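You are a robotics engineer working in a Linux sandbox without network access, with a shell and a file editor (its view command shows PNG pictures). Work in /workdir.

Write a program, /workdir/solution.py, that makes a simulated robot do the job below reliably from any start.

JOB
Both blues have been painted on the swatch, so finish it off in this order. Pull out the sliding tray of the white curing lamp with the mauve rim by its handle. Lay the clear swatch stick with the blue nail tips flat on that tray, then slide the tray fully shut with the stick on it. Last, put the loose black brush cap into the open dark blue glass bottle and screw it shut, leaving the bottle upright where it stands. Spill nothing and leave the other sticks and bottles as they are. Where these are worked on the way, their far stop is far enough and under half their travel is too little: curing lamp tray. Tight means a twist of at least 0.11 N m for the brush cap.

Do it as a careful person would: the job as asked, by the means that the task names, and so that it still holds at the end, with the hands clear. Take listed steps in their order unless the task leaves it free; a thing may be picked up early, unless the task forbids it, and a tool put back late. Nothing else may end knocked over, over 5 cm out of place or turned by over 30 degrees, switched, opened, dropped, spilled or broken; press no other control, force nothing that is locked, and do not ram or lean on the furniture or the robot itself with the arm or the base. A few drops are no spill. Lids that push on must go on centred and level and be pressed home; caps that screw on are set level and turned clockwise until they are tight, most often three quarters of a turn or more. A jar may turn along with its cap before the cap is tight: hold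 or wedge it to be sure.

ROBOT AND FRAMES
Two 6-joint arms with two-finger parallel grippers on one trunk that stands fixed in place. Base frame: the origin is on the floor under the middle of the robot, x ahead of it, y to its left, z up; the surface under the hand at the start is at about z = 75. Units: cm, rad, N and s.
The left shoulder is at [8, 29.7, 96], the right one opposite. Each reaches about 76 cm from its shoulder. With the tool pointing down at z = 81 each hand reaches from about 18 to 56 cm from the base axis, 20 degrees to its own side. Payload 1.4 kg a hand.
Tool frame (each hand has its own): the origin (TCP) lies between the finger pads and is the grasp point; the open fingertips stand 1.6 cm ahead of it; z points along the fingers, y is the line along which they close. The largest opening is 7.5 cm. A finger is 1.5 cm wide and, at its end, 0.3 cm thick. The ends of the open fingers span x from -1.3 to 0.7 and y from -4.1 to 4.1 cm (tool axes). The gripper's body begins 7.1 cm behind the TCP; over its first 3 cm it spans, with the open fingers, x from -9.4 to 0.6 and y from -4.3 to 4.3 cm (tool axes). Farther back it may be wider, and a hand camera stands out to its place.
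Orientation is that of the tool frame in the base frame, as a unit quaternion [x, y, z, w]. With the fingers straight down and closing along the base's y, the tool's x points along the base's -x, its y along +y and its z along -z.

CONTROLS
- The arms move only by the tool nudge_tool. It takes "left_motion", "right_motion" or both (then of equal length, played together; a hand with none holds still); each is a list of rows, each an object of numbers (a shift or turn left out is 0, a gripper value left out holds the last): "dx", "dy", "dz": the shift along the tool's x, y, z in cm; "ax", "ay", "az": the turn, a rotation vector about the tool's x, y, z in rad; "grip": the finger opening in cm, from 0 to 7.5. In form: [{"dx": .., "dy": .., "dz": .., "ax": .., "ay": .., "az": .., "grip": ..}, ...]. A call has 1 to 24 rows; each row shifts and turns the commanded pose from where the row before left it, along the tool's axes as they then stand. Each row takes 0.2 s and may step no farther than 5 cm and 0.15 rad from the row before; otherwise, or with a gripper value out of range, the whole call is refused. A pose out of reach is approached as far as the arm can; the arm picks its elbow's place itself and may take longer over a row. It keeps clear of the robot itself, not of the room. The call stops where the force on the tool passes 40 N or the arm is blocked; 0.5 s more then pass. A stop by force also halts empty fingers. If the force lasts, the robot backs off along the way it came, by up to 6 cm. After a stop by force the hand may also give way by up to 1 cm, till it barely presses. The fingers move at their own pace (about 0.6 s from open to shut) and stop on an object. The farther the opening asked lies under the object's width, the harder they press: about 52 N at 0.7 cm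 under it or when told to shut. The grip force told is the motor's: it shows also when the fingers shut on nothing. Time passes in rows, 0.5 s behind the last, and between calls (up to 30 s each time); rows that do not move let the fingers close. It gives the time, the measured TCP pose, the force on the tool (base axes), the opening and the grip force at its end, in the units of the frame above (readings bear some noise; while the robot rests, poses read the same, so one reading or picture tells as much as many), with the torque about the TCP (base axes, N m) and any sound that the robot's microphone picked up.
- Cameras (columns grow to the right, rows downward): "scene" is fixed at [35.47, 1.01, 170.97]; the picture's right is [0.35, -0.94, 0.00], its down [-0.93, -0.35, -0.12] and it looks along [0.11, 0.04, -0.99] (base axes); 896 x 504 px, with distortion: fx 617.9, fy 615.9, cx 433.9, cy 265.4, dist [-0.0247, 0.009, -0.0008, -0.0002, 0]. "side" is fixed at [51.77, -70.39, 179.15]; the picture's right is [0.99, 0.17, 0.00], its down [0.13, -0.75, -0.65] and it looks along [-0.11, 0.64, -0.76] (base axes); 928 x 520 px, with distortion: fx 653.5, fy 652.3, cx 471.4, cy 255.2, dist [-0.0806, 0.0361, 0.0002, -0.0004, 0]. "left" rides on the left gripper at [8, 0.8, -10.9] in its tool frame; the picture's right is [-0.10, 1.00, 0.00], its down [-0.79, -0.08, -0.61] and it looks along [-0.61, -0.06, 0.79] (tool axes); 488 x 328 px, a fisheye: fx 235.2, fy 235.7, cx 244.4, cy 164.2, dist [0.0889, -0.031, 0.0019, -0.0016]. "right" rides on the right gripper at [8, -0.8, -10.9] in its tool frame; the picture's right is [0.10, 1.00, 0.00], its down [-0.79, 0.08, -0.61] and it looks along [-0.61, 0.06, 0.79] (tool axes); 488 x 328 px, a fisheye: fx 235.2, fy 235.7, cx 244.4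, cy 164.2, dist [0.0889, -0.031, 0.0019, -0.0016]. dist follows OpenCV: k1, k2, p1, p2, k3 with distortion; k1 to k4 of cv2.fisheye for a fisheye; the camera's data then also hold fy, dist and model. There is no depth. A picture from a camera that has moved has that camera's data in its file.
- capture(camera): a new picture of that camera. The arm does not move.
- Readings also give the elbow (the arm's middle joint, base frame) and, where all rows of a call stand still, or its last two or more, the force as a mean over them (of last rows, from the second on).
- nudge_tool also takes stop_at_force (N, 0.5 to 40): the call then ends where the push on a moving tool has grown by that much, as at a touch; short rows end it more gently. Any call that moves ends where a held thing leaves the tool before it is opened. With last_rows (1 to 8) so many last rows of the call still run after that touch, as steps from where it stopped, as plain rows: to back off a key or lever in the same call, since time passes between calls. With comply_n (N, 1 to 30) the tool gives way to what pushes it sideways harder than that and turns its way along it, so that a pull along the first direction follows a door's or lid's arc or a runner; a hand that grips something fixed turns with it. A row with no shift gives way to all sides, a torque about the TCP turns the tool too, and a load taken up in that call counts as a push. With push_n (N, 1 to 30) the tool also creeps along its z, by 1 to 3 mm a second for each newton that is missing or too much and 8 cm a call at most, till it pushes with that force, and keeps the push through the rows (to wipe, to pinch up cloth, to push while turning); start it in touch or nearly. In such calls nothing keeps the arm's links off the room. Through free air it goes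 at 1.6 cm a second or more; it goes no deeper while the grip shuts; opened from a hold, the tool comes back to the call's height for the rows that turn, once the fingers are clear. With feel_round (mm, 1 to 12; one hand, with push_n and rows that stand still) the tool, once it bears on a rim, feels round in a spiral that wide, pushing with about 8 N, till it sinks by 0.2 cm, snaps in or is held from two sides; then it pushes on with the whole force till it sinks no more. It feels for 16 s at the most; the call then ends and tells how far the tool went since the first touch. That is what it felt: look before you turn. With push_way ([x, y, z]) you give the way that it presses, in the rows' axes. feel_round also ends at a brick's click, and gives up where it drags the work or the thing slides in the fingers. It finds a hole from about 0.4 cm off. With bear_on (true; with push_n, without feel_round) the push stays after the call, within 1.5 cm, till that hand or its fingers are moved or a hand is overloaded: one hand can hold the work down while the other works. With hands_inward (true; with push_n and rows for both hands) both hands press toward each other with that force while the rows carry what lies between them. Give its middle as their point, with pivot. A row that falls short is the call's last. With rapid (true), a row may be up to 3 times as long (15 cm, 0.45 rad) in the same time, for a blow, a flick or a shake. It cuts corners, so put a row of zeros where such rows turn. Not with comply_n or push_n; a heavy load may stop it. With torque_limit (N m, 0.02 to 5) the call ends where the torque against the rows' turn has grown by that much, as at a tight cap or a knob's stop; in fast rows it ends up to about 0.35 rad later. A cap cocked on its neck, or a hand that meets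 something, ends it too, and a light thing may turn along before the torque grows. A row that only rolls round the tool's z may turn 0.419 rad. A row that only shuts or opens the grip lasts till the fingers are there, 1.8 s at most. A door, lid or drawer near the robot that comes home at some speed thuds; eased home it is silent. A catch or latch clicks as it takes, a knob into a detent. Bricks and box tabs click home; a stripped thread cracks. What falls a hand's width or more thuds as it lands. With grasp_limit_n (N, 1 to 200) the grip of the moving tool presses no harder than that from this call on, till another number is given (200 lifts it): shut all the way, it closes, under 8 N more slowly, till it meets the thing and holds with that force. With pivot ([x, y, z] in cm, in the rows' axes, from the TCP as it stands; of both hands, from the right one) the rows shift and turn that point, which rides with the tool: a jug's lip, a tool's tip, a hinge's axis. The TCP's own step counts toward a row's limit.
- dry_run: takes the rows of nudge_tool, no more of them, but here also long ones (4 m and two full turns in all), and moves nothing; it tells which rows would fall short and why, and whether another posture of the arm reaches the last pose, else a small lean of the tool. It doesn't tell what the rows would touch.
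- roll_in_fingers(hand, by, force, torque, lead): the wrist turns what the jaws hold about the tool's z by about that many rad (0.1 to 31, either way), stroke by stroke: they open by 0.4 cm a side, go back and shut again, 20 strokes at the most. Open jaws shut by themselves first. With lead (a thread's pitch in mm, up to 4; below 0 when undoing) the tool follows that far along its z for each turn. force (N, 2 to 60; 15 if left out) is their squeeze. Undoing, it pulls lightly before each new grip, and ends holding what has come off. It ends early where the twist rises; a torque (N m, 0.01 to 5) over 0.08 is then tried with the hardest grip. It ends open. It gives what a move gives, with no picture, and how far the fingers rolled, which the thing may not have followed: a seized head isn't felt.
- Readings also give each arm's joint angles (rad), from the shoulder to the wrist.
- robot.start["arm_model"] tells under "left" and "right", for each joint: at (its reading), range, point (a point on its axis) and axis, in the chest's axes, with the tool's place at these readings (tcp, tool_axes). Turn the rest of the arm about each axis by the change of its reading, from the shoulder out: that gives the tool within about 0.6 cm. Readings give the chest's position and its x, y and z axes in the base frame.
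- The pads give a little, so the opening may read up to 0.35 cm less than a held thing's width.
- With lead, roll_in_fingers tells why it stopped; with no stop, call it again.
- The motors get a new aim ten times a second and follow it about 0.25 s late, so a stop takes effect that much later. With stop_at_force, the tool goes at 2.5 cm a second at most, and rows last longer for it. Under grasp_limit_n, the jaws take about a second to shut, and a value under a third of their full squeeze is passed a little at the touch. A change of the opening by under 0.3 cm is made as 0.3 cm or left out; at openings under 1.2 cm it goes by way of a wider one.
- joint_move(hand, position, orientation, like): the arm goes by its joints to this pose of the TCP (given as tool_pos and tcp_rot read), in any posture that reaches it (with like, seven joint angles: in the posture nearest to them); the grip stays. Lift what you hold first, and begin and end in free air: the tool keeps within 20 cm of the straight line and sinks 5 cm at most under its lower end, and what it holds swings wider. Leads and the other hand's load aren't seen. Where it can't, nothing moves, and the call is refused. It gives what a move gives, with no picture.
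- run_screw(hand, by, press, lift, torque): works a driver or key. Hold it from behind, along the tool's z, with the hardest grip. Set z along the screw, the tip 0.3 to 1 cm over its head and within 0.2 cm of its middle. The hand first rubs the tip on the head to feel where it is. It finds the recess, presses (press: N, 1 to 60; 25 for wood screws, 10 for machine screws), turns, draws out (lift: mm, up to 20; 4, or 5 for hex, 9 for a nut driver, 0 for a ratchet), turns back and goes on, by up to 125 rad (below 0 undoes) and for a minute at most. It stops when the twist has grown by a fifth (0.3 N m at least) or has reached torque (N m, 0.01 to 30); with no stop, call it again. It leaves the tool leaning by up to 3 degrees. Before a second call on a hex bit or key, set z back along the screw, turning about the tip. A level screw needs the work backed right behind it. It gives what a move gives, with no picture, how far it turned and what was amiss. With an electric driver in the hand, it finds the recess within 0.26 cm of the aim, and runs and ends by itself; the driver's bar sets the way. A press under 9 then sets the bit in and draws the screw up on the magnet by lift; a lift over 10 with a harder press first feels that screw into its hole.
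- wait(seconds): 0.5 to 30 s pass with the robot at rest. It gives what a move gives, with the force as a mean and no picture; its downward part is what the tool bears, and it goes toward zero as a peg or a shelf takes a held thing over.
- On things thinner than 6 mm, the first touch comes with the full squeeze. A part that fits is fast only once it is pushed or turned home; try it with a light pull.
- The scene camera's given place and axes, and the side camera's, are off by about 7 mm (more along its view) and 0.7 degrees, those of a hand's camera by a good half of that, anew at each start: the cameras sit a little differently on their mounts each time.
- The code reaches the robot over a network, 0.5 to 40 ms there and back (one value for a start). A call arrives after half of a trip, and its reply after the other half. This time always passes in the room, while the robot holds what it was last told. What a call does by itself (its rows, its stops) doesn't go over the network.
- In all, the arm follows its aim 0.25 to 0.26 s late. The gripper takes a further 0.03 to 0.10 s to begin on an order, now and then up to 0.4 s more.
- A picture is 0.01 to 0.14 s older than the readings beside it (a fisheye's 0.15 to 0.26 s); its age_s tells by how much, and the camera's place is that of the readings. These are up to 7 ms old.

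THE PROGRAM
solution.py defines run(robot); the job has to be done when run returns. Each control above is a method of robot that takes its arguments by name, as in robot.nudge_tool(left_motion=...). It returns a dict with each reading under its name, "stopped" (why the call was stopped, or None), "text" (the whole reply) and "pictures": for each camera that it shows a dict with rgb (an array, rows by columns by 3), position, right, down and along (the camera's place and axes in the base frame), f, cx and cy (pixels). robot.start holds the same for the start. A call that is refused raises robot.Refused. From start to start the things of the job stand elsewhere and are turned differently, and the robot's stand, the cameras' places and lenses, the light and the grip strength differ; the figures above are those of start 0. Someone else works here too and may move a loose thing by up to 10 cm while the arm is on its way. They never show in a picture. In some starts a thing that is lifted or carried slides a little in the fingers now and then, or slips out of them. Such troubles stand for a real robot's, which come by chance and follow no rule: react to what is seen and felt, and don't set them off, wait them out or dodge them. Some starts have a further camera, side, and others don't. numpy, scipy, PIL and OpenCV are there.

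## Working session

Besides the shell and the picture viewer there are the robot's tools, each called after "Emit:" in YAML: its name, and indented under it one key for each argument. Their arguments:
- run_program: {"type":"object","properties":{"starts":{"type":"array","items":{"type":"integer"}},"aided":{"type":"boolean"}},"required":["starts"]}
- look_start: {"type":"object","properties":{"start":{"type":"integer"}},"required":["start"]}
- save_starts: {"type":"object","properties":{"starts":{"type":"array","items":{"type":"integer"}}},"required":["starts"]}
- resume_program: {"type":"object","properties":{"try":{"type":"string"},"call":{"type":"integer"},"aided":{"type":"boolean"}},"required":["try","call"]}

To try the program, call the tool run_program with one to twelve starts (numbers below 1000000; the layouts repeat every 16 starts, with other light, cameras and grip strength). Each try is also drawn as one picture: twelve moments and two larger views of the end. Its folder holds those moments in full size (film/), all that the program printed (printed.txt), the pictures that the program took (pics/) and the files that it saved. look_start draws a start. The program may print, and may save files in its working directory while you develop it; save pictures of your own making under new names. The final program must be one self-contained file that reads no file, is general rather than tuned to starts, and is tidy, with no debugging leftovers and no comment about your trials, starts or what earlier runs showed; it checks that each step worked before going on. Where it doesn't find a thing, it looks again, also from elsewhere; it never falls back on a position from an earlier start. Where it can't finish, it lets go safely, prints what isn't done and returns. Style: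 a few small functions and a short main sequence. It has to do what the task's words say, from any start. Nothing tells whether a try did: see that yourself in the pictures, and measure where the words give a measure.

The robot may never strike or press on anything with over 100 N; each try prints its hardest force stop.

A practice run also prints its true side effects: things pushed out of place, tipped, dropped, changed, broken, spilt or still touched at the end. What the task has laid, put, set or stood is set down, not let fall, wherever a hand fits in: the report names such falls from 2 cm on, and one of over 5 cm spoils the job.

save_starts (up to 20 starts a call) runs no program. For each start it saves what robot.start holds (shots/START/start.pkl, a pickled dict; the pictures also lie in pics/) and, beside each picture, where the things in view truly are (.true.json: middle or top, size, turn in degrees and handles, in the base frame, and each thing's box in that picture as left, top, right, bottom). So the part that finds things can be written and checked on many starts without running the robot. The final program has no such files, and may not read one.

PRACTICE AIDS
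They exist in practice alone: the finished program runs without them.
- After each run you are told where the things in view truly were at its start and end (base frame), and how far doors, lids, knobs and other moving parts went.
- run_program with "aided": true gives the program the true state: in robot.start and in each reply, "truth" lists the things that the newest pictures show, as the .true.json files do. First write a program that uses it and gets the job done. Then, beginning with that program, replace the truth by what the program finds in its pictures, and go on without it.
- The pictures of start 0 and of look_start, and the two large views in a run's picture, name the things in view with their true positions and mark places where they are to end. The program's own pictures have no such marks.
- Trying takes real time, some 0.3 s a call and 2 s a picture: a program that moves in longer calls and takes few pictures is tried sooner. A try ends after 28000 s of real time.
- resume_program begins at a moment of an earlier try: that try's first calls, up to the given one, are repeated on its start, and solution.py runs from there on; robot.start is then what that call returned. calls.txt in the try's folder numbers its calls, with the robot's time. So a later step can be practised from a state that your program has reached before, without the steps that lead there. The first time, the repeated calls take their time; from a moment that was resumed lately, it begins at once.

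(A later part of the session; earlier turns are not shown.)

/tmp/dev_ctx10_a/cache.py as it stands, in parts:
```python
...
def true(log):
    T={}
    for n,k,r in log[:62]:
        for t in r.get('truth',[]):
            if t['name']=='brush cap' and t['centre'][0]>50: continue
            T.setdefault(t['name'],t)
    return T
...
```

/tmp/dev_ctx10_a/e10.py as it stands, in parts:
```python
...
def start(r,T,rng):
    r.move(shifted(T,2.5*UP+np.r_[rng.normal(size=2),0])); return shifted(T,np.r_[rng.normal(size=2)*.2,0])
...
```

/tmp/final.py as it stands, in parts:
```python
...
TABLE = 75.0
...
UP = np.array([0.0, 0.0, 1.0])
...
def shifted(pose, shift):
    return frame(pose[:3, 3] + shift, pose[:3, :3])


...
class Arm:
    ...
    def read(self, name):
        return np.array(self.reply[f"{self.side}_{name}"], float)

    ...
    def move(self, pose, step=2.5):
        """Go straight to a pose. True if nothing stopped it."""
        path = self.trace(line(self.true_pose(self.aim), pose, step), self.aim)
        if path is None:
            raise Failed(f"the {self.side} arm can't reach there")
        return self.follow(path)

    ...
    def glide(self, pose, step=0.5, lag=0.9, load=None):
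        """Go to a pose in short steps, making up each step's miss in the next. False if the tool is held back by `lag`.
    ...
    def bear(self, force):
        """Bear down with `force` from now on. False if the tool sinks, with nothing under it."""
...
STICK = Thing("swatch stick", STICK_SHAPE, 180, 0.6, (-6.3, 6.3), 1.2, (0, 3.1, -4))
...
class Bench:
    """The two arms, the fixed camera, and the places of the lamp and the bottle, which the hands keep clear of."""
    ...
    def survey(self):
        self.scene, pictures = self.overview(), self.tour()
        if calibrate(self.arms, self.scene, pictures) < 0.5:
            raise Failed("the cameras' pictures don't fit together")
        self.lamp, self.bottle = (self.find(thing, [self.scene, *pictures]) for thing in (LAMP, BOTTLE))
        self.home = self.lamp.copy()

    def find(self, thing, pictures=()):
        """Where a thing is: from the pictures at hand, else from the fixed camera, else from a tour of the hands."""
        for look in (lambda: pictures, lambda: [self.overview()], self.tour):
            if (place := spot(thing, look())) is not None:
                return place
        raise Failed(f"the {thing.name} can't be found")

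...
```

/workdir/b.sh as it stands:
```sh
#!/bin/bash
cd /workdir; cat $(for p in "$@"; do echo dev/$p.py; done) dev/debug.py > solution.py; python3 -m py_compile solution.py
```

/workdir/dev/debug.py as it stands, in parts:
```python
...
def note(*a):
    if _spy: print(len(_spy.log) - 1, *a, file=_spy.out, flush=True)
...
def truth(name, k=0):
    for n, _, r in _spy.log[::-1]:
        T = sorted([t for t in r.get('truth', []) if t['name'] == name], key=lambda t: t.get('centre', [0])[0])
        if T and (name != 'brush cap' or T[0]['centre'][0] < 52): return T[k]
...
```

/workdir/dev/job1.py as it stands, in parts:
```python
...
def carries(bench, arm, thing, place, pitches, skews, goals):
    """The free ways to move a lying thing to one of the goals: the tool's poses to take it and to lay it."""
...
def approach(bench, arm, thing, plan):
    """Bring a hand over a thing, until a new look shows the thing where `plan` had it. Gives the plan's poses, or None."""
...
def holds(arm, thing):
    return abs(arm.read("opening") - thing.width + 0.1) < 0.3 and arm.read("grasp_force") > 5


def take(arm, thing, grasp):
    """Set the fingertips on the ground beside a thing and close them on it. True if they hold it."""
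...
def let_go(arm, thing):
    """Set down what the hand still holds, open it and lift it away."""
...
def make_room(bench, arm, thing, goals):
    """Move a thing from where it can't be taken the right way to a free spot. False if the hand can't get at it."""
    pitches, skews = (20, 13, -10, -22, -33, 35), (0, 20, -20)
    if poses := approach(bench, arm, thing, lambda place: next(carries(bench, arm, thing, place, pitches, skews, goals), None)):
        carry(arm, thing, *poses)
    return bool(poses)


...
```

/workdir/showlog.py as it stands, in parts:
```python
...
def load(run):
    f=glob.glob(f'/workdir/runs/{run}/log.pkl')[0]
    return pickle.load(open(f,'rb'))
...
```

```bash
cd /workdir && cat dev/job2.py dev/main.py dev/debug.py; cat dev/e15.py; cat dev/e17.py; cat dev/mc_stick.py; cat s.sh n.sh
```

```text
# ---------------------------------------------------------------- the cap

NECK = 5.2          # the height of the bottle's mouth
SQUEEZE = 20        # N of grip on the cap, at which the pads slip before the thread is strained
TIGHT = 0.17        # N m of twist, safely more than the 0.11 that the job asks
CAP_PITCH = 40      # how far the fingers lean toward the brush of the lying cap
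IN_HAND = np.linalg.inv(tool_pose([-0.4, 0, -0.95], 0, CAP_PITCH, TIP))     # the middle of the held cap, in the tool frame


def side_view(bench, neck, bearings):
    """Look at the brush over the bottle with the left hand, along the first bearing that shows both."""
    arm, other = bench.left, apply(bench.right.pose(), hull(2))
    for bearing, back, aside in product(bearings, (20, 22, 25), (-35, 0, 40)):
        pose = view(arm, neck, 16, back, bearing, 20, aside)
        away = shifted(raised(pose), [0, 11, 0])
        if np.linalg.norm(apply(pose, hull(7.5))[:, None] - other, axis=-1).min() > 5 and bench.free(arm, [away, pose], hull(7.5)):
            arm.travel(away)
            arm.move(pose)
            seen = brush_offset(arm.look(), neck)
            arm.move(away)
            if seen:
                note('side', bearing, back, aside, seen[1:])
                return seen
    raise Failed("the brush can't be seen over the bottle")


def find_brush(bench, neck, yaw):
    """Where the brush ends, and by how many degrees the cap leans toward `yaw`."""
    views = [side_view(bench, neck, bearings) for bearings in ((-120, -110, -100, -90, -80), (-40, -50, -30, -60))]
    sights, sideways, heights, leans = map(np.array, zip(*views))
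    across = np.cross(UP, sights)
    offset = np.linalg.solve(across[:, :2], sideways)
    height = np.mean(heights + sights[:, :2] @ offset * sights[:, 2])
    share = across @ heading(yaw)
    return neck + [*offset, height], np.degrees(np.arctan(share @ leans / (share @ share)))


def peck(arm, pose):
    """Lower the cap from a pose, and again a little aside if its rim stops on the neck. True if it sank home."""
    arm.settle(pose)
    top = arm.pose()[2, 3]
    arm.lower(6)
    for way in (0, 180, 90, 270):
        if 3 < top - arm.pose()[2, 3] < 4.25:
            note('skirt', top - arm.pose()[2, 3])
            arm.move(shifted(pose, 0.15 * heading(way) - 2.5 * UP))
            arm.lower(3.5)
    note('depth', top - arm.pose()[2, 3])
    return top - arm.pose()[2, 3] > 4.25


def insert_brush(bench, yaw):
    """Turn the held cap upright, line its brush up with the bottle's mouth, and lower it in."""
    arm, neck, pitch = bench.right, bench.bottle[:3] + NECK * UP, CAP_PITCH - 90
    brush = apply(IN_HAND, [CAP.ends[1], 0, 0])

    def over(height):
        return tool_pose(neck + height * UP, yaw, pitch, brush)

    arm.travel(over(3))
    for turns in range(12):
        arm.settle(over(0.6 if turns else 2))
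        if not holds(arm, CAP):
            raise Failed("the cap slipped out of the fingers")
        end, lean = find_brush(bench, neck, yaw)
        miss = end - apply(arm.pose(), brush)
        note('miss', miss, 'offset', end - neck, 'lean', lean); tr('measured')
        brush, pitch = apply(np.linalg.inv(arm.pose()), end), pitch + lean * (abs(lean) > 3.5)
        if np.linalg.norm(miss[:2]) > 0.25 or abs(lean) > 3.5 or not turns:
            continue
        for aside in (0, 0.1, -0.1):
            if peck(arm, shifted(over(0.6), aside * heading(70 * turns - 70))) and holds(arm, CAP):
                return
            arm.move(over(1))
    raise Failed("the brush doesn't get into the bottle")


def holding_pose(bench, yaw):
    """The right hand's pose round the bottle's body."""
    return tool_pose(bench.bottle[:3] + 2.9 * UP, yaw, -44, (-0.2, 0, 0.9))


def turning_pose(bench, yaw, back=0.0):
    """The left hand's pose round the cap on the bottle, or `back` from there."""
    return tool_pose(bench.bottle[:3] + 7.2 * UP, yaw, 60, (-0.2, 0, 0.3 + back))


def stroke(bench, yaw):
    """The yaws, running clockwise, at which the left hand can hold the cap across from the right hand at `yaw`."""
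    return [turned for turned in range(yaw + 36, yaw - 37, -6)
            if bench.free(bench.left, [turning_pose(bench, turned, back) for back in (5, 0)], hull(3.6))]


def working_yaw(bench):
    """The right hand's yaw at the bottle that leaves the left hand the longest stroke."""
    yaws = [yaw for yaw in (-75, -90, -60, -105, -45, -120, -30)
            if bench.free(bench.right, [shifted(holding_pose(bench, yaw), up * UP) for up in (12, 0)], hull(5.2)[hull(5.2)[:, 2] < -3])]
    best = max(yaws, key=lambda yaw: min(len(stroke(bench, yaw)), 10), default=None)
    if best is None or len(stroke(bench, best)) < 5:
        raise Failed("the hands can't both get at the bottle")
    return best


def cap_plan(bench, place):
    return next(((grasp,) for grasp in grasps(bench, bench.right, CAP._replace(grips=(0,), flips=(0,)), place, (CAP_PITCH,), (0,))), None)


def shift_cap(bench):
    """Move the cap to a spot with room to take it from behind."""
    spots = [bench.by_lamp(x, y, 0, yaw) for yaw in (0, 25, -25, 50, -50) for y in (-24, -30, -18, -36, -12) for x in (-17, -14)]
    spots = [spot for spot in spots if np.hypot(*(spot - bench.bottle)[:2]) > 8]
    roomy = (spot for spot in spots if all(cap_plan(bench, spot + [x, y, 0, 0]) for x in (-1, 1) for y in (-1, 1)))
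    if not make_room(bench, bench.right, CAP, list(islice(roomy, 10))):
        raise Failed("the hand can't get at the cap")


def seat_cap(bench):
    """Take the lying cap from behind and set it on the bottle. The right hand stays there, open."""
    arm = bench.right
    bench.bottle = bench.find(BOTTLE)
    for _ in range(4):
        if poses := approach(bench, arm, CAP, lambda place: cap_plan(bench, place)):
            break
        shift_cap(bench)
    else:
        raise Failed("the cap can't be taken the right way round")
    bench.yaw = working_yaw(bench)
    try:
        if not take(arm, CAP, poses[0]):
            raise Failed("the fingers missed the cap")
        arm.grip(0, 30)
        arm.bear(0)
        insert_brush(bench, bench.yaw)
    except Failed:
        if holds(arm, CAP):
            arm.travel(shifted(poses[0], 3 * UP))
        let_go(arm, CAP)
        raise
    note('bottle moved', apply(arm.pose(), IN_HAND[:3, 3])[:2] - bench.bottle[:2]); tr('inserted', True)
    bench.bottle[:2] = apply(arm.pose(), IN_HAND[:3, 3])[:2]
    arm.grip(5.2)


@contextmanager
def holding_bottle(bench):
    """Hold the bottle by its sides with the right hand."""
    arm, pose = bench.right, holding_pose(bench, bench.yaw)
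    if np.linalg.norm(gap(arm.pose(), pose)[0]) > 7:
        arm.travel(shifted(pose, 7 * UP))
    try:
        arm.glide(pose, 0.7)
        if abs(arm.grip(0, 30) - 3.15) > 0.35:
            raise Failed("the bottle can't be held")
        note('hold', arm.read('opening')); tr('held', True)
        yield
    finally:
        arm.back_off(5.2, 5)
        arm.park()


def sweep(bench, yaws, limit=np.inf):
    """Turn the left hand through yaws, until the twist between the hands stays over `limit`. Gives each step's twist."""
    twists = []
    for yaw in yaws[1:]:
        if not bench.left.move(turning_pose(bench, yaw)):
            raise Failed("the hand met something beside the cap")
        twists.append((bench.left.read("wrist_torque")[2] - bench.right.read("wrist_torque")[2]) / 2)
        if len(twists) > 2 and np.mean(twists[-3:]) > limit:
            break
    note('wound', np.array(twists)); tr('turned', True)
    return twists


def tighten(bench, yaws):
    """Turn the cap until two strokes running meet a firm twist. The pads slip on it before it is overtightened."""
    arm, idle = bench.left, np.mean(sweep(bench, yaws))
    squeeze, firm = SQUEEZE, 0
    for _ in range(1100 // (yaws[0] - yaws[-1]) + 3):
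        arm.move(turning_pose(bench, yaws[0]))
        note('before', gap(arm.true_pose(arm.aim), arm.pose())[0])
        arm.grip(0, squeeze)
        note('grip', arm.read('opening'), gap(arm.true_pose(arm.aim), arm.pose())[0])
        if not holds(arm, CAP):
            raise Failed("the fingers missed the cap on the bottle")
        arm.bear(2)
        twist = np.mean(sweep(bench, yaws, idle + TIGHT)[-3:]) - idle
        firm = firm + 1 if twist > TIGHT else 0
        if firm == 2:
            return
        if TIGHT / 2 < twist < TIGHT:
            squeeze += 3
        arm.bear(0)
        arm.grip(3.6)
    raise Failed("the cap doesn't get tight")


def screw_cap(bench):
    arm, yaws = bench.left, stroke(bench, bench.yaw)
    note('yaws', bench.yaw, yaws)
    with holding_bottle(bench):
        arm.grip(3.6)
        arm.travel(turning_pose(bench, yaws[0], 5))
        try:
            arm.glide(turning_pose(bench, yaws[0]), 0.8)
            tighten(bench, yaws)
        finally:
            arm.back_off(3.6, 5)
            arm.park()


# ---------------------------------------------------------------- the job

def attempt(bench, step):
    """Try a step up to four times, each time from a fresh look. True if it worked."""
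    for _ in range(4):
        try:
            step(bench)
            return True
        except (Failed, bench.robot.Refused) as reason:
            print(f"{step.__name__}: {reason}"); note('FAILED', step.__name__, reason); tr('failed', True)
    return False


def run(robot):
    bench = Bench(robot)
    steps = {"look over the bench": Bench.survey, "shut the stick into the lamp": load_lamp,
             "put the cap into the bottle": seat_cap, "screw the cap tight": screw_cap}
    for name, step in list(steps.items()):
        note('STEP', name)
        if not attempt(bench, step):
            break
        del steps[name]
    attempt(bench, Bench.park)
    print("Not done: " + ", ".join(steps) if steps else "Done.")
    tr('end', 'scene')


# ---- development only
import pickle as _pickle, time as _time, traceback as _tb
np.set_printoptions(precision=2, suppress=True, linewidth=170)
class _Spy:
    def __init__(s, robot):
        s._r = robot; s.start = robot.start; s.Refused = robot.Refused; s.log = [('start', {}, robot.start)]; s.out = open('notes.txt', 'w')
    def __getattr__(s, name):
        def call(**k):
            r = getattr(s._r, name)(**k); s.log.append((name, k, r))
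            if r.get('stopped'): note('STOP', name, r['stopped'])
            for key in r:
                if key not in _KNOWN and not key.startswith(("left","right","stop")): note('KEY', key, r[key])
            return r
        return call
_spy = None
_KNOWN = ("kept","taken","stopped","text","chest axes","pictures","truth","chest position","time","arm_model")
def note(*a):
    if _spy: print(len(_spy.log) - 1, *a, file=_spy.out, flush=True)
def keep(name, value):
    if _spy: _spy.log[-1][2].setdefault('kept', {})[name] = value
def truth(name, k=0):
    for n, _, r in _spy.log[::-1]:
        T = sorted([t for t in r.get('truth', []) if t['name'] == name], key=lambda t: t.get('centre', [0])[0])
        if T and (name != 'brush cap' or T[0]['centre'][0] < 52): return T[k]
def lampstate(b,t):
    if 'truth' not in _spy.start: return
    r=b.robot.capture(camera='scene')
    if 'truth' in r:
        try: T=truth('curing lamp tray'); note('   LAMP',t,T['now'],T['handles'],T['axis'])
        except Exception: note('   LAMP unseen')
def tr(tag,look=False):
    if 'truth' not in _spy.start: return
    if look: _spy.capture(camera='scene' if look == 'scene' else 'right')
    c,b=truth('brush cap'),truth('blue polish bottle')
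    if c and b: note('TRUE',tag,'cap',c['centre'],c['foot_top_z'][1],c['tilt'],c['yaw'],'bottle',b['centre'],b['tilt'],b['yaw']); keep('true',(c,b))
_run = run
_look = Arm.look
def _kept_look(self):
    p = _look(self); keep('pose', p.pose); keep('tool', self.pose()); keep('state', (self.angles(), self.way, None)); return p
Arm.look = _kept_look
def run(robot):
    global _spy
    _spy = _Spy(robot)
    try: _run(_spy)
    except Exception: _tb.print_exc()
    finally: _pickle.dump(_spy.log, open('log.pkl', 'wb'))


def run(robot):
    bench = Bench(robot); bench.survey(); arm = bench.left
    rng = np.random.default_rng(int(robot.start['left_tool_pos'][0] * 100))
    place = bench.find(STICK)
    for n in range(14):
        lift = n % 2
        thing = STICK._replace(flat=not lift)
        goals = [np.array([rng.uniform(30, 44), rng.uniform(4, 26), TABLE, yaw]) for yaw in rng.uniform(-180, 180, 14)]
        goals.sort(key=lambda g: -np.hypot(*(g - place)[:2]))
        goals = [g for g in goals if g[0] < bench.lamp[0] - 17]
        pitches = (35, 20, -10) if lift else [*rng.permutation([20, 13, -10, -22]), -33]
        bench.lying = lambda thing: place
        try:
            poses = approach(bench, arm, thing, lambda p: next(carries(bench, arm, thing, p, pitches, (0,), goals), None))
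            if poses: carry(arm, thing, *poses)
        except Failed as e: note('FAILED', e)
        place = bench.find(STICK)


def run(robot):
    bench = Bench(robot); bench.survey(); arm = bench.left
    thing = STICK._replace(least=0.33)
    goals = [np.array([36, 22, TABLE, yaw]) for yaw in (-70, 110)]
    make_room(bench, arm, thing._replace(slides=True), goals)
    for n in range(12):
        pitch, along, height = [(35, 0, 2.8), (35, -4, 2.8), (35, 0, 0.7), (20, 0, 2.8)][n % 4]
        t = thing._replace(grips=(along,))
        try:
            poses = approach(bench, arm, t, lambda p: next(((g,) for g in grasps(bench, arm, t, p, (pitch,), (0,))), None))
        except Failed as e:
            note('FAILED', e); continue
        if not poses:
            make_room(bench, arm, thing._replace(slides=True), goals); continue
        rec = []
        if take(arm, t, poses[0]):
            arm.bear(0); arm.move(shifted(poses[0], height * UP), 1.2); t0 = arm.reply['time']
            for k in range(16):
                s = truth('blue swatch stick')
                rec.append('%.1f:%.2f/%.0f/%.1f/%d' % (arm.reply['time'] - t0, arm.read('opening'), arm.read('grasp_force'), s['centre'][2] - 75, s['tilt']))
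                if not holds(arm, t): break
                arm.reply = robot.wait(seconds=0.8)
        note('HOLD', pitch, along, height, 'kept' if holds(arm, t) else 'LOST', len(rec), *rec[:2], '..', *rec[-3:])
        let_go(arm, t)
import sys,re; sys.path.insert(0,'/workdir')
from dev.layouts import *
from itertools import product
mod=module('core','calib','see','bench','job1')
rng=np.random.default_rng(int(sys.argv[1]))
class Got(Exception): pass
def fake_approach(b,arm,thing,plan):
    P=plan(b.place)
    if P: raise Got(arm.side[0]+yp(P[0]))
mod.approach=fake_approach
for k in range(int(sys.argv[1]),16,2):
  out=[]
  for rep in range(int(sys.argv[2])):
    b,place,_=bench(mod,k)
    for a in b.arms: a.assume(rng.normal(size=15)*a.SPREAD*.7)
    place=place+np.r_[rng.normal(size=2)*.4,0,0]; tag=''
    if rep>=int(sys.argv[3]):
        while True:
            p=place+np.r_[rng.uniform(3,10)*mod.heading(rng.uniform(0,360)),rng.normal()*25]
            if p[0]>22 and b.clear(mod.spine(mod.STICK,p)): break
        place=p; tag='(%.0f,%.0f,%.0f)'%tuple(p[[0,1,3]])
    x,y,_=b.from_lamp(mod.spine(mod.STICK,place)); inway=np.any((x>-14.5)&(abs(y)<9.3))
    b.pulled=0 if inway else 11.5; b.place=place; b.find=lambda *a:place; mod.open_tray=lambda b:None; mod.move_tray=lambda b,*a:setattr(b,"pulled",0)
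    res='D'
    if inway or mod.stick_plan(b,place) is None:
        try: mod.shift_stick(b)
        except Got as e: res=str(e)
        except mod.Failed: res='FAIL'
    out.append(tag*(res=='FAIL')+res+'*'*int(inway))
  print(k,*out,flush=True)
#!/bin/bash
# s.sh RUNPREFIX : one short summary for each start
cd /workdir
for d in runs/$1_start*; do python3 - $d <<'P'
import sys,re,numpy as np
d=sys.argv[1]; L=[re.sub(r' +',' ',l.replace('np.float64','').strip()) for l in open(d+'/notes.txt')]
num=lambda l:[float(x) for x in re.findall(r'-?\d+\.?\d*(?:e-?\d+)?',l)]
out=[];F=[];hold=False
for l in L:
    w=l.split(' ',1)
    if len(w)<2: continue
    t=w[1]
    if t.startswith('hold ['): hold=True;F=[]
    elif t.startswith('held ['): hold=False; out.append('F%.1f/%.1f'%(np.median([f[0] for f in F]),np.median([f[2] for f in F])) if F else 'F-')
    elif t.startswith('glide') and hold: F.append(num(t)[3:6])
    elif t.startswith('LAMP all'): n=num(t); out.append('tray %.1f lamp %.1f'%(n[0],n[0]+n[1]))
    elif t.startswith('pulled'): out.append('p%.2f'%num(t)[0])
    elif t.startswith('STEP'): out.append('|'+w[0])
    elif t.startswith('took'): out.append('took%.2f'%num(t)[0])
    elif t.startswith('STOP'): out.append('STOP'+w[0]+':'+('left tool' if 'left the tool' in t else t[16:70]))
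    elif t.startswith('FAILED'): out.append(w[0]+t)
    elif t.startswith('depth'): out.append('d%.1f'%num(t)[0])
    elif t.startswith('miss'): out.append('m')
    elif t.startswith('on bed'): out.append('bed%.2f'%num(t)[0])
    elif t.startswith('wound'): out.append('%.2f'%np.mean(num(t)[-3:]))
    elif t.startswith('KEY heard'): out.append(w[0]+t[9:])
    elif t.startswith('short'): out.append('short'+w[0])
    elif t.startswith('TRUE end'): out.append(t[5:])
print(d[5:],'L%d'%(int(d.split('start')[1].split('_')[0])%16),' '.join(out))
P
done
#!/bin/bash
# n.sh RUN [extra grep -v pattern]
grep -v "calib\|glide\|None)\| find \| brush (\|^ ${2:+\\|$2}" runs/$1/notes.txt | sed 's/np.float64//g; s/\([0-9]\.[0-9][0-9][0-9]\)[0-9]*/\1/g; s/  */ /g' | cut -c1-190
```

```bash
cd /workdir && cp -r dev /tmp/dev_ctx11_a && cat > dev/e18.py <<'E'


def run(robot):
    bench = Bench(robot); bench.survey(); arm = bench.left
    rng = np.random.default_rng(int(robot.start['left_tool_pos'][0] * 100))
    thing = STICK._replace(least=0.33)
    place = bench.find(STICK)
    for n in range(12):
        along = (-4, 0, -3.3)[n % 3]
        t = thing._replace(grips=(along,))
        goals = [np.array([rng.uniform(30, 42), rng.uniform(8, 26), TABLE, yaw]) for yaw in rng.uniform(-180, 180, 20)]
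        goals.sort(key=lambda g: -np.hypot(*(g - place)[:2]))
        goals = [g for g in goals if g[0] < bench.lamp[0] - 17]
        bench.lying = lambda thing: place
        try:
            poses = approach(bench, arm, t, lambda p: next(carries(bench, arm, t, p, (35,), (0,), goals), None))
            if not poses:
                make_room(bench, arm, thing._replace(slides=True), [np.array([36, 22, TABLE, yaw]) for yaw in (-70, 110)])
            else:
                rec = []
                def state(tag):
                    s = truth('blue swatch stick')
                    rec.append('%s:%.2f/%.0f/%.1f/%d' % (tag, arm.read('opening'), arm.read('grasp_force'), s['centre'][2] - 75, s['tilt']))
                    return holds(arm, t)
                ok = take(arm, t, poses[0]); state('took')
                if ok:
                    ok = arm.bear(0) and arm.move(shifted(poses[0], 2.8 * UP), 1.2); ok = state('up') and ok
                    if ok: ok = arm.move(shifted(poses[1], 2.8 * UP), 1.2); ok = state('over') and ok
                    if ok: arm.glide(shifted(poses[1], 0.6 * UP)); ok = state('down')
                    note('HOLD', along, 'kept' if ok else 'LOST', *rec)
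                else: note('HOLD', along, 'missed', *rec)
                let_go(arm, t)
        except Failed as e: note('FAILED', e)
        try: place = bench.find(thing)
        except Failed as e: note('FAILED', e); return
        if truth('blue swatch stick')['tilt'] > 30: note('HOLD flipped'); return
E
./b.sh core calib see bench job1 e18; python3 - <<'P'
import json,glob
for f in sorted(glob.glob('/workdir/shots/0/pics/*scene*.true.json')):
    for t in json.load(open(f)):
        if 'stick' in t['name']: print(t)
P
```

```text
  File "<stdin>", line 4, in <module>
TypeError: string indices must be integers, not 'str'
```

Emit:
run_program:
  starts: [214,209,111,217,218,219]
  aided: true

```text
start 214: the program ran to its end; ended at 560 s after 439 calls; force stops 0; side effects: none; picture: runs/044_start214/film.png
truly, at the start (base frame, cm): curing lamp tray middle [70.7, 14.5, 76.2], slid to 0.0 (shut 0.0, open 12.5); blue swatch stick middle [35.9, 24.7, 75.2], turned 13.0 degrees; curing lamp bed top [72.0, 14.5, 76.2], turned -90.0 degrees; blue polish bottle middle [39.3, -1.8, 77.6], turned -28.0 degrees; brush cap middle [41.7, -10.2, 75.9], turned -90.0 degrees; practice tip stick middle [51.3, 40.3, 75.2], turned -90.0 degrees; thirty second button middle [67.5, 18.1, 84.3], slid to -0.0 (shut 0.0, open 0.2); sixty second button middle [67.5, 14.5, 84.3], slid to -0.0 (shut 0.0, open 0.2); ninety-nine second button middle [67.5, 10.9, 84.3], slid to -0.0 (shut 0.0, open 0.2); practice tip stick middle [54.4, 40.2, 75.2], turned -92.0 degrees; practice tip stick middle [57.5, 39.0, 75.2], turned -89.0 degrees; yellow swatch stick middle [59.5, -2.4, 75.3], turned 179.0 degrees; dryer fan middle [67.6, 37.5, 83.2], turned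 to -0.0 degrees (shut 0.0, open 360.0); brush cap middle [57.8, -22.4, 76.0], turned -47.0 degrees; gel curing lamp middle [73.0, 14.5, 79.6], turned -90.0 degrees; nail dryer middle [68.0, 37.5, 79.9], turned -90.0 degrees
truly, at the end (base frame, cm): curing lamp tray middle [70.7, 14.5, 76.2], slid to 0.0 (shut 0.0, open 12.5); blue swatch stick middle [34.7, 22.8, 75.2], turned -93.0 degrees; curing lamp bed top [72.0, 14.5, 76.2], turned -90.0 degrees; blue polish bottle middle [39.3, -1.8, 77.6], turned -28.0 degrees; practice tip stick middle [51.3, 40.3, 75.2], turned -90.0 degrees; practice tip stick middle [54.4, 40.2, 75.2], turned -92.0 degrees; purple swatch stick middle [57.6, -43.5, 75.3], turned -178.0 degrees; lint-free wipe middle [55.6, -51.6, 75.0], its own corners [[52.2, -48.7, 75.0], [52.8, -54.8, 75.0], [59.0, -54.5, 75.0], [58.4, -48.3, 75.0]], 100% lying open; pink swatch stick middle [57.8, -37.2, 75.3], turned -179.0 degrees; orange swatch stick middle [58.2, -40.3, 75.3], turned 178.0 degrees; practice tip stick middle [57.5, 39.0, 75.2], turned -89.0 degrees; lint-free wipe middle [53.9, -59.1, 75.0], its own corners [[51.1, -55.6, 75.0], [50.5, -61.8, 75.1], [56.7, -62.6, 75.0], [57.3, -56.4, 75.1]], 100% lying open; brush cap middle [57.8, -22.4, 76.0], turned -47.0 degrees; brush cap middle [41.7, -10.2, 75.9], turned -90.0 degrees; green swatch stick middle [58.1, -26.3, 75.3], turned -177.0 degrees; dryer fan middle [67.6, 37.5, 83.2], turned to -0.0 degrees (shut 0.0, open 360.0)
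truly, parts that move: curing lamp tray slides from 0 (shut) to 125 (open) mm: 0 at the start, 0 to 0 on the way, 0 at the end; thirty second button slides from 0 (shut) to 2 (open) mm: -0 at the start, -0 to -0 on the way, -0 at the end; sixty second button slides from 0 (shut) to 2 (open) mm: -0 at the start, -0 to -0 on the way, -0 at the end; ninety-nine second button slides from 0 (shut) to 2 (open) mm: -0 at the start, -0 to -0 on the way, -0 at the end; dryer fan turns from 0 (shut) to 360 (open) degrees: -0 at the start, -0 to -0 on the way, -0 at the end; dryer switch turns from -12 (shut) to 12 (open) degrees: -12 at the start, -12 to -12 on the way, -12 at the end

start 209: the program ran to its end; ended at 555 s after 441 calls; force stops 0; side effects: none; picture: runs/044_start209/film.png
truly, at the start (base frame, cm): curing lamp tray middle [70.7, 4.5, 76.2], slid to 0.0 (shut 0.0, open 12.5); blue swatch stick middle [30.8, 6.5, 75.2], turned -102.0 degrees; curing lamp bed top [72.0, 4.5, 76.2], turned -90.0 degrees; blue polish bottle middle [32.0, -10.4, 77.6], turned -91.0 degrees; brush cap middle [41.7, -20.2, 75.9], turned -90.0 degrees; yellow swatch stick middle [59.5, -12.4, 75.3], turned 179.0 degrees; practice tip stick middle [51.3, 30.3, 75.2], turned -90.0 degrees; brush cap middle [57.8, -32.4, 76.0], turned -47.0 degrees; practice tip stick middle [54.4, 30.2, 75.2], turned -92.0 degrees; spray bottle middle [61.6, 67.0, 100.5], turned -160.0 degrees; ninety-nine second button middle [67.5, 0.9, 84.3], slid to -0.0 (shut 0.0, open 0.2); green swatch stick middle [58.1, -36.3, 75.3], turned -177.0 degrees; practice tip stick middle [57.5, 29.0, 75.2], turned -89.0 degrees; sixty second button middle [67.5, 4.5, 84.3],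 slid to -0.0 (shut 0.0, open 0.2); thirty second button middle [67.5, 8.1, 84.3], slid to -0.0 (shut 0.0, open 0.2); blue gel bottle middle [65.4, -33.9, 77.7], turned -4.0 degrees
truly, at the end (base frame, cm): curing lamp tray middle [70.7, 4.5, 76.2], slid to 0.0 (shut 0.0, open 12.5); blue swatch stick middle [41.3, 11.8, 75.2], turned -48.0 degrees; curing lamp bed top [72.0, 4.5, 76.2], turned -90.0 degrees; blue polish bottle middle [32.0, -10.4, 77.6], turned -91.0 degrees; brush cap middle [41.7, -20.2, 75.9], turned -90.0 degrees; practice tip stick middle [51.3, 30.3, 75.2], turned -90.0 degrees; brush cap middle [57.8, -32.4, 76.0], turned -47.0 degrees; pink swatch stick middle [57.8, -47.2, 75.3], turned -179.0 degrees; green swatch stick middle [58.1, -36.3, 75.3], turned -177.0 degrees; practice tip stick middle [54.4, 30.2, 75.2], turned -92.0 degrees; orange swatch stick middle [58.1, -50.3, 75.3], turned 178.0 degrees; purple swatch stick middle [57.5, -53.5, 75.3], turned -178.0 degrees; practice tip stick middle [57.5, 29.0, 75.2], turned -89.0 degrees; lint-free wipe middle [55.6, -61.6, 75.0], its own corners [[52.2, -58.7, 75.0], [52.8, -64.9, 75.0], [59.0, -64.5, 75.0], [58.4, -58.3, 75.0]], 100% lying open; spray bottle middle [61.6, 67.0, 100.5], turned -160.0 degrees; brush cap middle [68.1, -39.6, 79.3], turned -117.0 degrees
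truly, parts that move: curing lamp tray slides from 0 (shut) to 125 (open) mm: 0 at the start, 0 to 0 on the way, 0 at the end; ninety-nine second button slides from 0 (shut) to 2 (open) mm: -0 at the start, -0 to -0 on the way, -0 at the end; sixty second button slides from 0 (shut) to 2 (open) mm: -0 at the start, -0 to -0 on the way, -0 at the end; thirty second button slides from 0 (shut) to 2 (open) mm: -0 at the start, -0 to -0 on the way, -0 at the end; dryer fan turns from 0 (shut) to 360 (open) degrees: -0 at the start, -0 to -0 on the way, -0 at the end; dryer switch turns from -12 (shut) to 12 (open) degrees: -12 at the start, -12 to -12 on the way, -12 at the end

start 111: the program ran to its end; ended at 575 s after 463 calls; force stops 0; side effects: none; picture: runs/044_start111/film.png
truly, at the start (base frame, cm): curing lamp tray middle [65.7, 9.5, 76.2], slid to 0.0 (shut 0.0, open 12.5); blue swatch stick middle [39.5, 5.4, 75.2], turned 152.0 degrees; curing lamp bed top [67.0, 9.5, 76.2], turned -90.0 degrees; blue polish bottle middle [42.4, -20.7, 77.6], turned -96.0 degrees; brush cap middle [36.7, -15.2, 75.9], turned -90.0 degrees; yellow swatch stick middle [54.5, -7.4, 75.3], turned 179.0 degrees; brush cap middle [52.8, -27.4, 76.0], turned -47.0 degrees; practice tip stick middle [46.3, 35.3, 75.2], turned -90.0 degrees; thirty second button middle [62.5, 13.1, 84.3], slid to -0.0 (shut 0.0, open 0.2); green swatch stick middle [53.1, -31.3, 75.3], turned -177.0 degrees; sixty second button middle [62.5, 9.5, 84.3], slid to -0.0 (shut 0.0, open 0.2); ninety-nine second button middle [62.5, 5.9, 84.3], slid to -0.0 (shut 0.0, open 0.2); practice tip stick middle [49.4, 35.2, 75.2], turned -92.0 degrees; practice tip stick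 middle [52.5, 34.0, 75.2], turned -89.0 degrees; blue gel bottle middle [60.4, -28.9, 77.7], turned -4.0 degrees; flowered work mat middle [60.8, -28.0, 75.1], turned -90.0 degrees
truly, at the end (base frame, cm): curing lamp tray middle [65.7, 9.5, 76.2], slid to 0.0 (shut 0.0, open 12.5); blue swatch stick middle [32.4, 23.5, 75.2], turned -95.0 degrees; curing lamp bed top [67.0, 9.5, 76.2], turned -90.0 degrees; blue polish bottle middle [42.4, -20.7, 77.6], turned -96.0 degrees; practice tip stick middle [46.3, 35.3, 75.2], turned -90.0 degrees; practice tip stick middle [49.4, 35.2, 75.2], turned -92.0 degrees; pink swatch stick middle [52.8, -42.2, 75.3], turned -179.0 degrees; orange swatch stick middle [53.2, -45.3, 75.3], turned 178.0 degrees; purple swatch stick middle [52.6, -48.5, 75.3], turned -178.0 degrees; brush cap middle [52.8, -27.4, 76.0], turned -47.0 degrees; practice tip stick middle [52.5, 34.0, 75.2], turned -89.0 degrees; green swatch stick middle [53.1, -31.3, 75.3], turned -177.0 degrees; brush cap middle [36.7, -15.2, 75.9], turned -90.0 degrees; lint-free wipe middle [50.6, -56.6, 75.0], its own corners [[47.2, -53.7, 75.0], [47.8, -59.9, 75.0], [54.0, -59.5, 75.0], [53.4, -53.3, 75.0]], 100% lying open; lint-free wipe middle [48.9, -64.1, 75.0], its own corners [[46.1, -60.6, 75.0], [45.5, -66.8, 75.1], [51.7, -67.6, 75.0], [52.3, -61.4, 75.1]], 100% lying open; dryer fan middle [62.6, 32.5, 83.2], turned to -0.0 degrees (shut 0.0, open 360.0)
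truly, parts that move: curing lamp tray slides from 0 (shut) to 125 (open) mm: 0 at the start, 0 to 0 on the way, 0 at the end; thirty second button slides from 0 (shut) to 2 (open) mm: -0 at the start, -0 to -0 on the way, -0 at the end; sixty second button slides from 0 (shut) to 2 (open) mm: -0 at the start, -0 to -0 on the way, -0 at the end; ninety-nine second button slides from 0 (shut) to 2 (open) mm: -0 at the start, -0 to -0 on the way, -0 at the end; dryer fan turns from 0 (shut) to 360 (open) degrees: -0 at the start, -0 to -0 on the way, -0 at the end; dryer switch turns from -12 (shut) to 12 (open) degrees: -12 at the start, -12 to -12 on the way, -12 at the end; cleanser dispenser lid turns from 0 (shut) to 125 (open) degrees: 0 at the start, 0 to 0 on the way, 0 at the end

start 217: the program ran to its end; ended at 571 s after 450 calls; force stops 0; side effects: none; picture: runs/044_start217/film.png
truly, at the start (base frame, cm): curing lamp tray middle [65.7, 9.5, 76.2], slid to 0.0 (shut 0.0, open 12.5); blue swatch stick middle [23.9, 11.5, 75.2], turned 34.0 degrees; blue polish bottle middle [35.9, -10.5, 77.6], turned -10.0 degrees; brush cap middle [36.7, -15.2, 75.9], turned -90.0 degrees; yellow swatch stick middle [54.5, -7.4, 75.3], turned 179.0 degrees; practice tip stick middle [46.3, 35.3, 75.2], turned -90.0 degrees; thirty second button middle [62.5, 13.1, 84.3], slid to -0.0 (shut 0.0, open 0.2); practice tip stick middle [49.4, 35.2, 75.2], turned -92.0 degrees; sixty second button middle [62.5, 9.5, 84.3], slid to -0.0 (shut 0.0, open 0.2); brush cap middle [52.8, -27.4, 76.0], turned -47.0 degrees; ninety-nine second button middle [62.5, 5.9, 84.3], slid to -0.0 (shut 0.0, open 0.2); practice tip stick middle [52.5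, 34.0, 75.2], turned -89.0 degrees; green swatch stick middle [53.1, -31.3, 75.3], turned -177.0 degrees; dryer fan middle [62.6, 32.5, 83.2], turned to -0.0 degrees (shut 0.0, open 360.0); nail dryer middle [63.0, 32.5, 79.9], turned -90.0 degrees; blue gel bottle middle [60.4, -28.9, 77.7], turned -4.0 degrees
truly, at the end (base frame, cm): curing lamp tray middle [65.7, 9.5, 76.2], slid to 0.0 (shut 0.0, open 12.5); blue swatch stick middle [35.6, 20.4, 75.2], turned -69.0 degrees; curing lamp bed top [67.0, 9.5, 76.2], turned -90.0 degrees; blue polish bottle middle [35.9, -10.5, 77.6], turned -10.0 degrees; practice tip stick middle [46.3, 35.3, 75.2], turned -90.0 degrees; practice tip stick middle [49.4, 35.2, 75.2], turned -92.0 degrees; pink swatch stick middle [52.8, -42.2, 75.3], turned -179.0 degrees; purple swatch stick middle [52.6, -48.5, 75.3], turned -178.0 degrees; orange swatch stick middle [53.2, -45.3, 75.3], turned 178.0 degrees; practice tip stick middle [52.5, 34.0, 75.2], turned -89.0 degrees; brush cap middle [52.8, -27.4, 76.0], turned -47.0 degrees; lint-free wipe middle [50.6, -56.6, 75.0], its own corners [[47.2, -53.7, 75.0], [47.8, -59.9, 75.0], [54.0, -59.5, 75.0], [53.4, -53.3, 75.0]], 100% lying open; green swatch stick middle [53.1, -31.3, 75.3], turned -177.0 degrees; brush cap middle [36.7, -15.2, 75.9], turned -90.0 degrees; lint-free wipe middle [48.9, -64.1, 75.0], its own corners [[46.1, -60.6, 75.0], [45.5, -66.8, 75.1], [51.7, -67.6, 75.0], [52.3, -61.4, 75.1]], 100% lying open; dryer fan middle [62.6, 32.5, 83.2], turned to -0.0 degrees (shut 0.0, open 360.0)
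truly, parts that move: curing lamp tray slides from 0 (shut) to 125 (open) mm: 0 at the start, 0 to 0 on the way, 0 at the end; thirty second button slides from 0 (shut) to 2 (open) mm: -0 at the start, -0 to -0 on the way, -0 at the end; sixty second button slides from 0 (shut) to 2 (open) mm: -0 at the start, -0 to -0 on the way, -0 at the end; ninety-nine second button slides from 0 (shut) to 2 (open) mm: -0 at the start, -0 to -0 on the way, -0 at the end; dryer fan turns from 0 (shut) to 360 (open) degrees: -0 at the start, -0 to -0 on the way, -0 at the end; dryer switch turns from -12 (shut) to 12 (open) degrees: -12 at the start, -12 to -12 on the way, -12 at the end; cleanser dispenser lid turns from 0 (shut) to 125 (open) degrees: 0 at the start, 0 to 0 on the way, 0 at the end

start 218: the program ran to its end; ended at 606 s after 464 calls; force stops 0; side effects: none; picture: runs/044_start218/film.png
truly, at the start (base frame, cm): curing lamp tray middle [70.7, 4.5, 76.2], slid to 0.0 (shut 0.0, open 12.5); blue swatch stick middle [47.0, 8.5, 75.2], turned -5.0 degrees; curing lamp bed top [72.0, 4.5, 76.2], turned -90.0 degrees; blue polish bottle middle [38.9, -9.5, 77.6], turned -126.0 degrees; brush cap middle [41.7, -20.2, 75.9], turned -90.0 degrees; practice tip stick middle [51.3, 30.3, 75.2], turned -90.0 degrees; practice tip stick middle [54.4, 30.2, 75.2], turned -92.0 degrees; practice tip stick middle [57.5, 29.0, 75.2], turned -89.0 degrees; thirty second button middle [67.5, 8.1, 84.3], slid to -0.0 (shut 0.0, open 0.2); sixty second button middle [67.5, 4.5, 84.3], slid to -0.0 (shut 0.0, open 0.2); ninety-nine second button middle [67.5, 0.9, 84.3], slid to -0.0 (shut 0.0, open 0.2); yellow swatch stick middle [59.5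, -12.4, 75.3], turned 179.0 degrees; dryer fan middle [67.6, 27.5, 83.2], turned to -0.0 degrees (shut 0.0, open 360.0)
truly, at the end (base frame, cm): curing lamp tray middle [70.7, 4.5, 76.2], slid to 0.0 (shut 0.0, open 12.5); blue swatch stick middle [40.4, 23.3, 75.2], turned 65.0 degrees; curing lamp bed top [72.0, 4.5, 76.2], turned -90.0 degrees; blue polish bottle middle [38.9, -9.5, 77.6], turned -126.0 degrees; brush cap middle [41.7, -20.2, 75.9], turned -90.0 degrees; practice tip stick middle [51.3, 30.3, 75.2], turned -90.0 degrees; practice tip stick middle [54.4, 30.2, 75.2], turned -92.0 degrees; brush cap middle [57.8, -32.4, 76.0], turned -47.0 degrees; pink swatch stick middle [57.8, -47.2, 75.3], turned -179.0 degrees; green swatch stick middle [58.1, -36.3, 75.3], turned -177.0 degrees; orange swatch stick middle [58.1, -50.3, 75.3], turned 178.0 degrees; purple swatch stick middle [57.5, -53.5, 75.3], turned -178.0 degrees; practice tip stick middle [57.5, 29.0, 75.2], turned -89.0 degrees; spray bottle middle [61.6, 67.0, 100.5], turned -160.0 degrees; lint-free wipe middle [55.6, -61.6, 75.0], its own corners [[52.2, -58.7, 75.0], [52.8, -64.9, 75.0], [59.0, -64.5, 75.0], [58.4, -58.3, 75.0]], 100% lying open; brush cap middle [68.1, -39.6, 79.3], turned -117.0 degrees
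truly, parts that move: curing lamp tray slides from 0 (shut) to 125 (open) mm: 0 at the start, 0 to 0 on the way, 0 at the end; thirty second button slides from 0 (shut) to 2 (open) mm: -0 at the start, -0 to -0 on the way, -0 at the end; sixty second button slides from 0 (shut) to 2 (open) mm: -0 at the start, -0 to -0 on the way, -0 at the end; ninety-nine second button slides from 0 (shut) to 2 (open) mm: -0 at the start, -0 to -0 on the way, -0 at the end; dryer fan turns from 0 (shut) to 360 (open) degrees: -0 at the start, -0 to -0 on the way, -0 at the end; dryer switch turns from -12 (shut) to 12 (open) degrees: -12 at the start, -12 to -12 on the way, -12 at the end

start 219: the program ran to its end; ended at 567 s after 449 calls; force stops 0; side effects: none; picture: runs/044_start219/film.png
truly, at the start (base frame, cm): curing lamp tray middle [65.7, 4.5, 76.2], slid to 0.0 (shut 0.0, open 12.5); blue swatch stick middle [38.9, 11.0, 75.2], turned 16.0 degrees; blue polish bottle middle [30.9, -24.7, 77.6], turned -100.0 degrees; brush cap middle [36.7, -20.2, 75.9], turned -90.0 degrees; practice tip stick middle [46.3, 30.3, 75.2], turned -90.0 degrees; practice tip stick middle [49.4, 30.2, 75.2], turned -92.0 degrees; yellow swatch stick middle [54.5, -12.4, 75.3], turned 179.0 degrees; spray bottle middle [56.6, 67.0, 100.5], turned -160.0 degrees; practice tip stick middle [52.5, 29.0, 75.2], turned -89.0 degrees; brush cap middle [52.8, -32.4, 76.0], turned -47.0 degrees; ninety-nine second button middle [62.5, 0.9, 84.3], slid to -0.0 (shut 0.0, open 0.2); dryer fan middle [62.6, 27.5, 83.2], turned to -0.0 degrees (shut 0.0, open 360.0); spray bottle trigger middle [60.1, 68.2, 109.5], turned to -0.0 degrees (shut 0.0, open 20.0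); green swatch stick middle [53.1, -36.3, 75.3], turned -177.0 degrees; sixty second button middle [62.5, 4.5, 84.3], slid to -0.0 (shut 0.0, open 0.2); nail dryer middle [63.0, 27.5, 79.9], turned -90.0 degrees
truly, at the end (base frame, cm): curing lamp tray middle [65.7, 4.5, 76.2], slid to 0.0 (shut 0.0, open 12.5); blue swatch stick middle [37.3, 8.2, 75.2], turned -85.0 degrees; curing lamp bed top [67.0, 4.5, 76.2], turned -90.0 degrees; blue polish bottle middle [30.9, -24.7, 77.6], turned -100.0 degrees; brush cap middle [36.7, -20.2, 75.9], turned -90.0 degrees; practice tip stick middle [46.3, 30.3, 75.2], turned -90.0 degrees; brush cap middle [52.8, -32.4, 76.0], turned -47.0 degrees; practice tip stick middle [49.4, 30.2, 75.2], turned -92.0 degrees; pink swatch stick middle [52.8, -47.2, 75.3], turned -179.0 degrees; green swatch stick middle [53.1, -36.3, 75.3], turned -177.0 degrees; orange swatch stick middle [53.1, -50.3, 75.3], turned 178.0 degrees; purple swatch stick middle [52.5, -53.5, 75.3], turned -178.0 degrees; spray bottle middle [56.6, 67.0, 100.5], turned -160.0 degrees; practice tip stick middle [52.5, 29.0, 75.2], turned -89.0 degrees; lint-free wipe middle [50.6, -61.6, 75.0], its own corners [[47.2, -58.7, 75.0], [47.8, -64.9, 75.0], [54.0, -64.5, 75.0], [53.4, -58.3, 75.0]], 100% lying open; brush cap middle [63.1, -39.6, 79.3], turned -117.0 degrees
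truly, parts that move: curing lamp tray slides from 0 (shut) to 125 (open) mm: 0 at the start, 0 to 0 on the way, 0 at the end; ninety-nine second button slides from 0 (shut) to 2 (open) mm: -0 at the start, -0 to -0 on the way, -0 at the end; dryer fan turns from 0 (shut) to 360 (open) degrees: -0 at the start, -0 to -0 on the way, -0 at the end; spray bottle trigger turns from 0 (shut) to 20 (open) degrees: -0 at the start, -0 to -0 on the way, -0 at the end; sixty second button slides from 0 (shut) to 2 (open) mm: -0 at the start, -0 to -0 on the way, -0 at the end; thirty second button slides from 0 (shut) to 2 (open) mm: -0 at the start, -0 to -0 on the way, -0 at the end; dryer switch turns from -12 (shut) to 12 (open) degrees: -12 at the start, -12 to -12 on the way, -12 at the end
```

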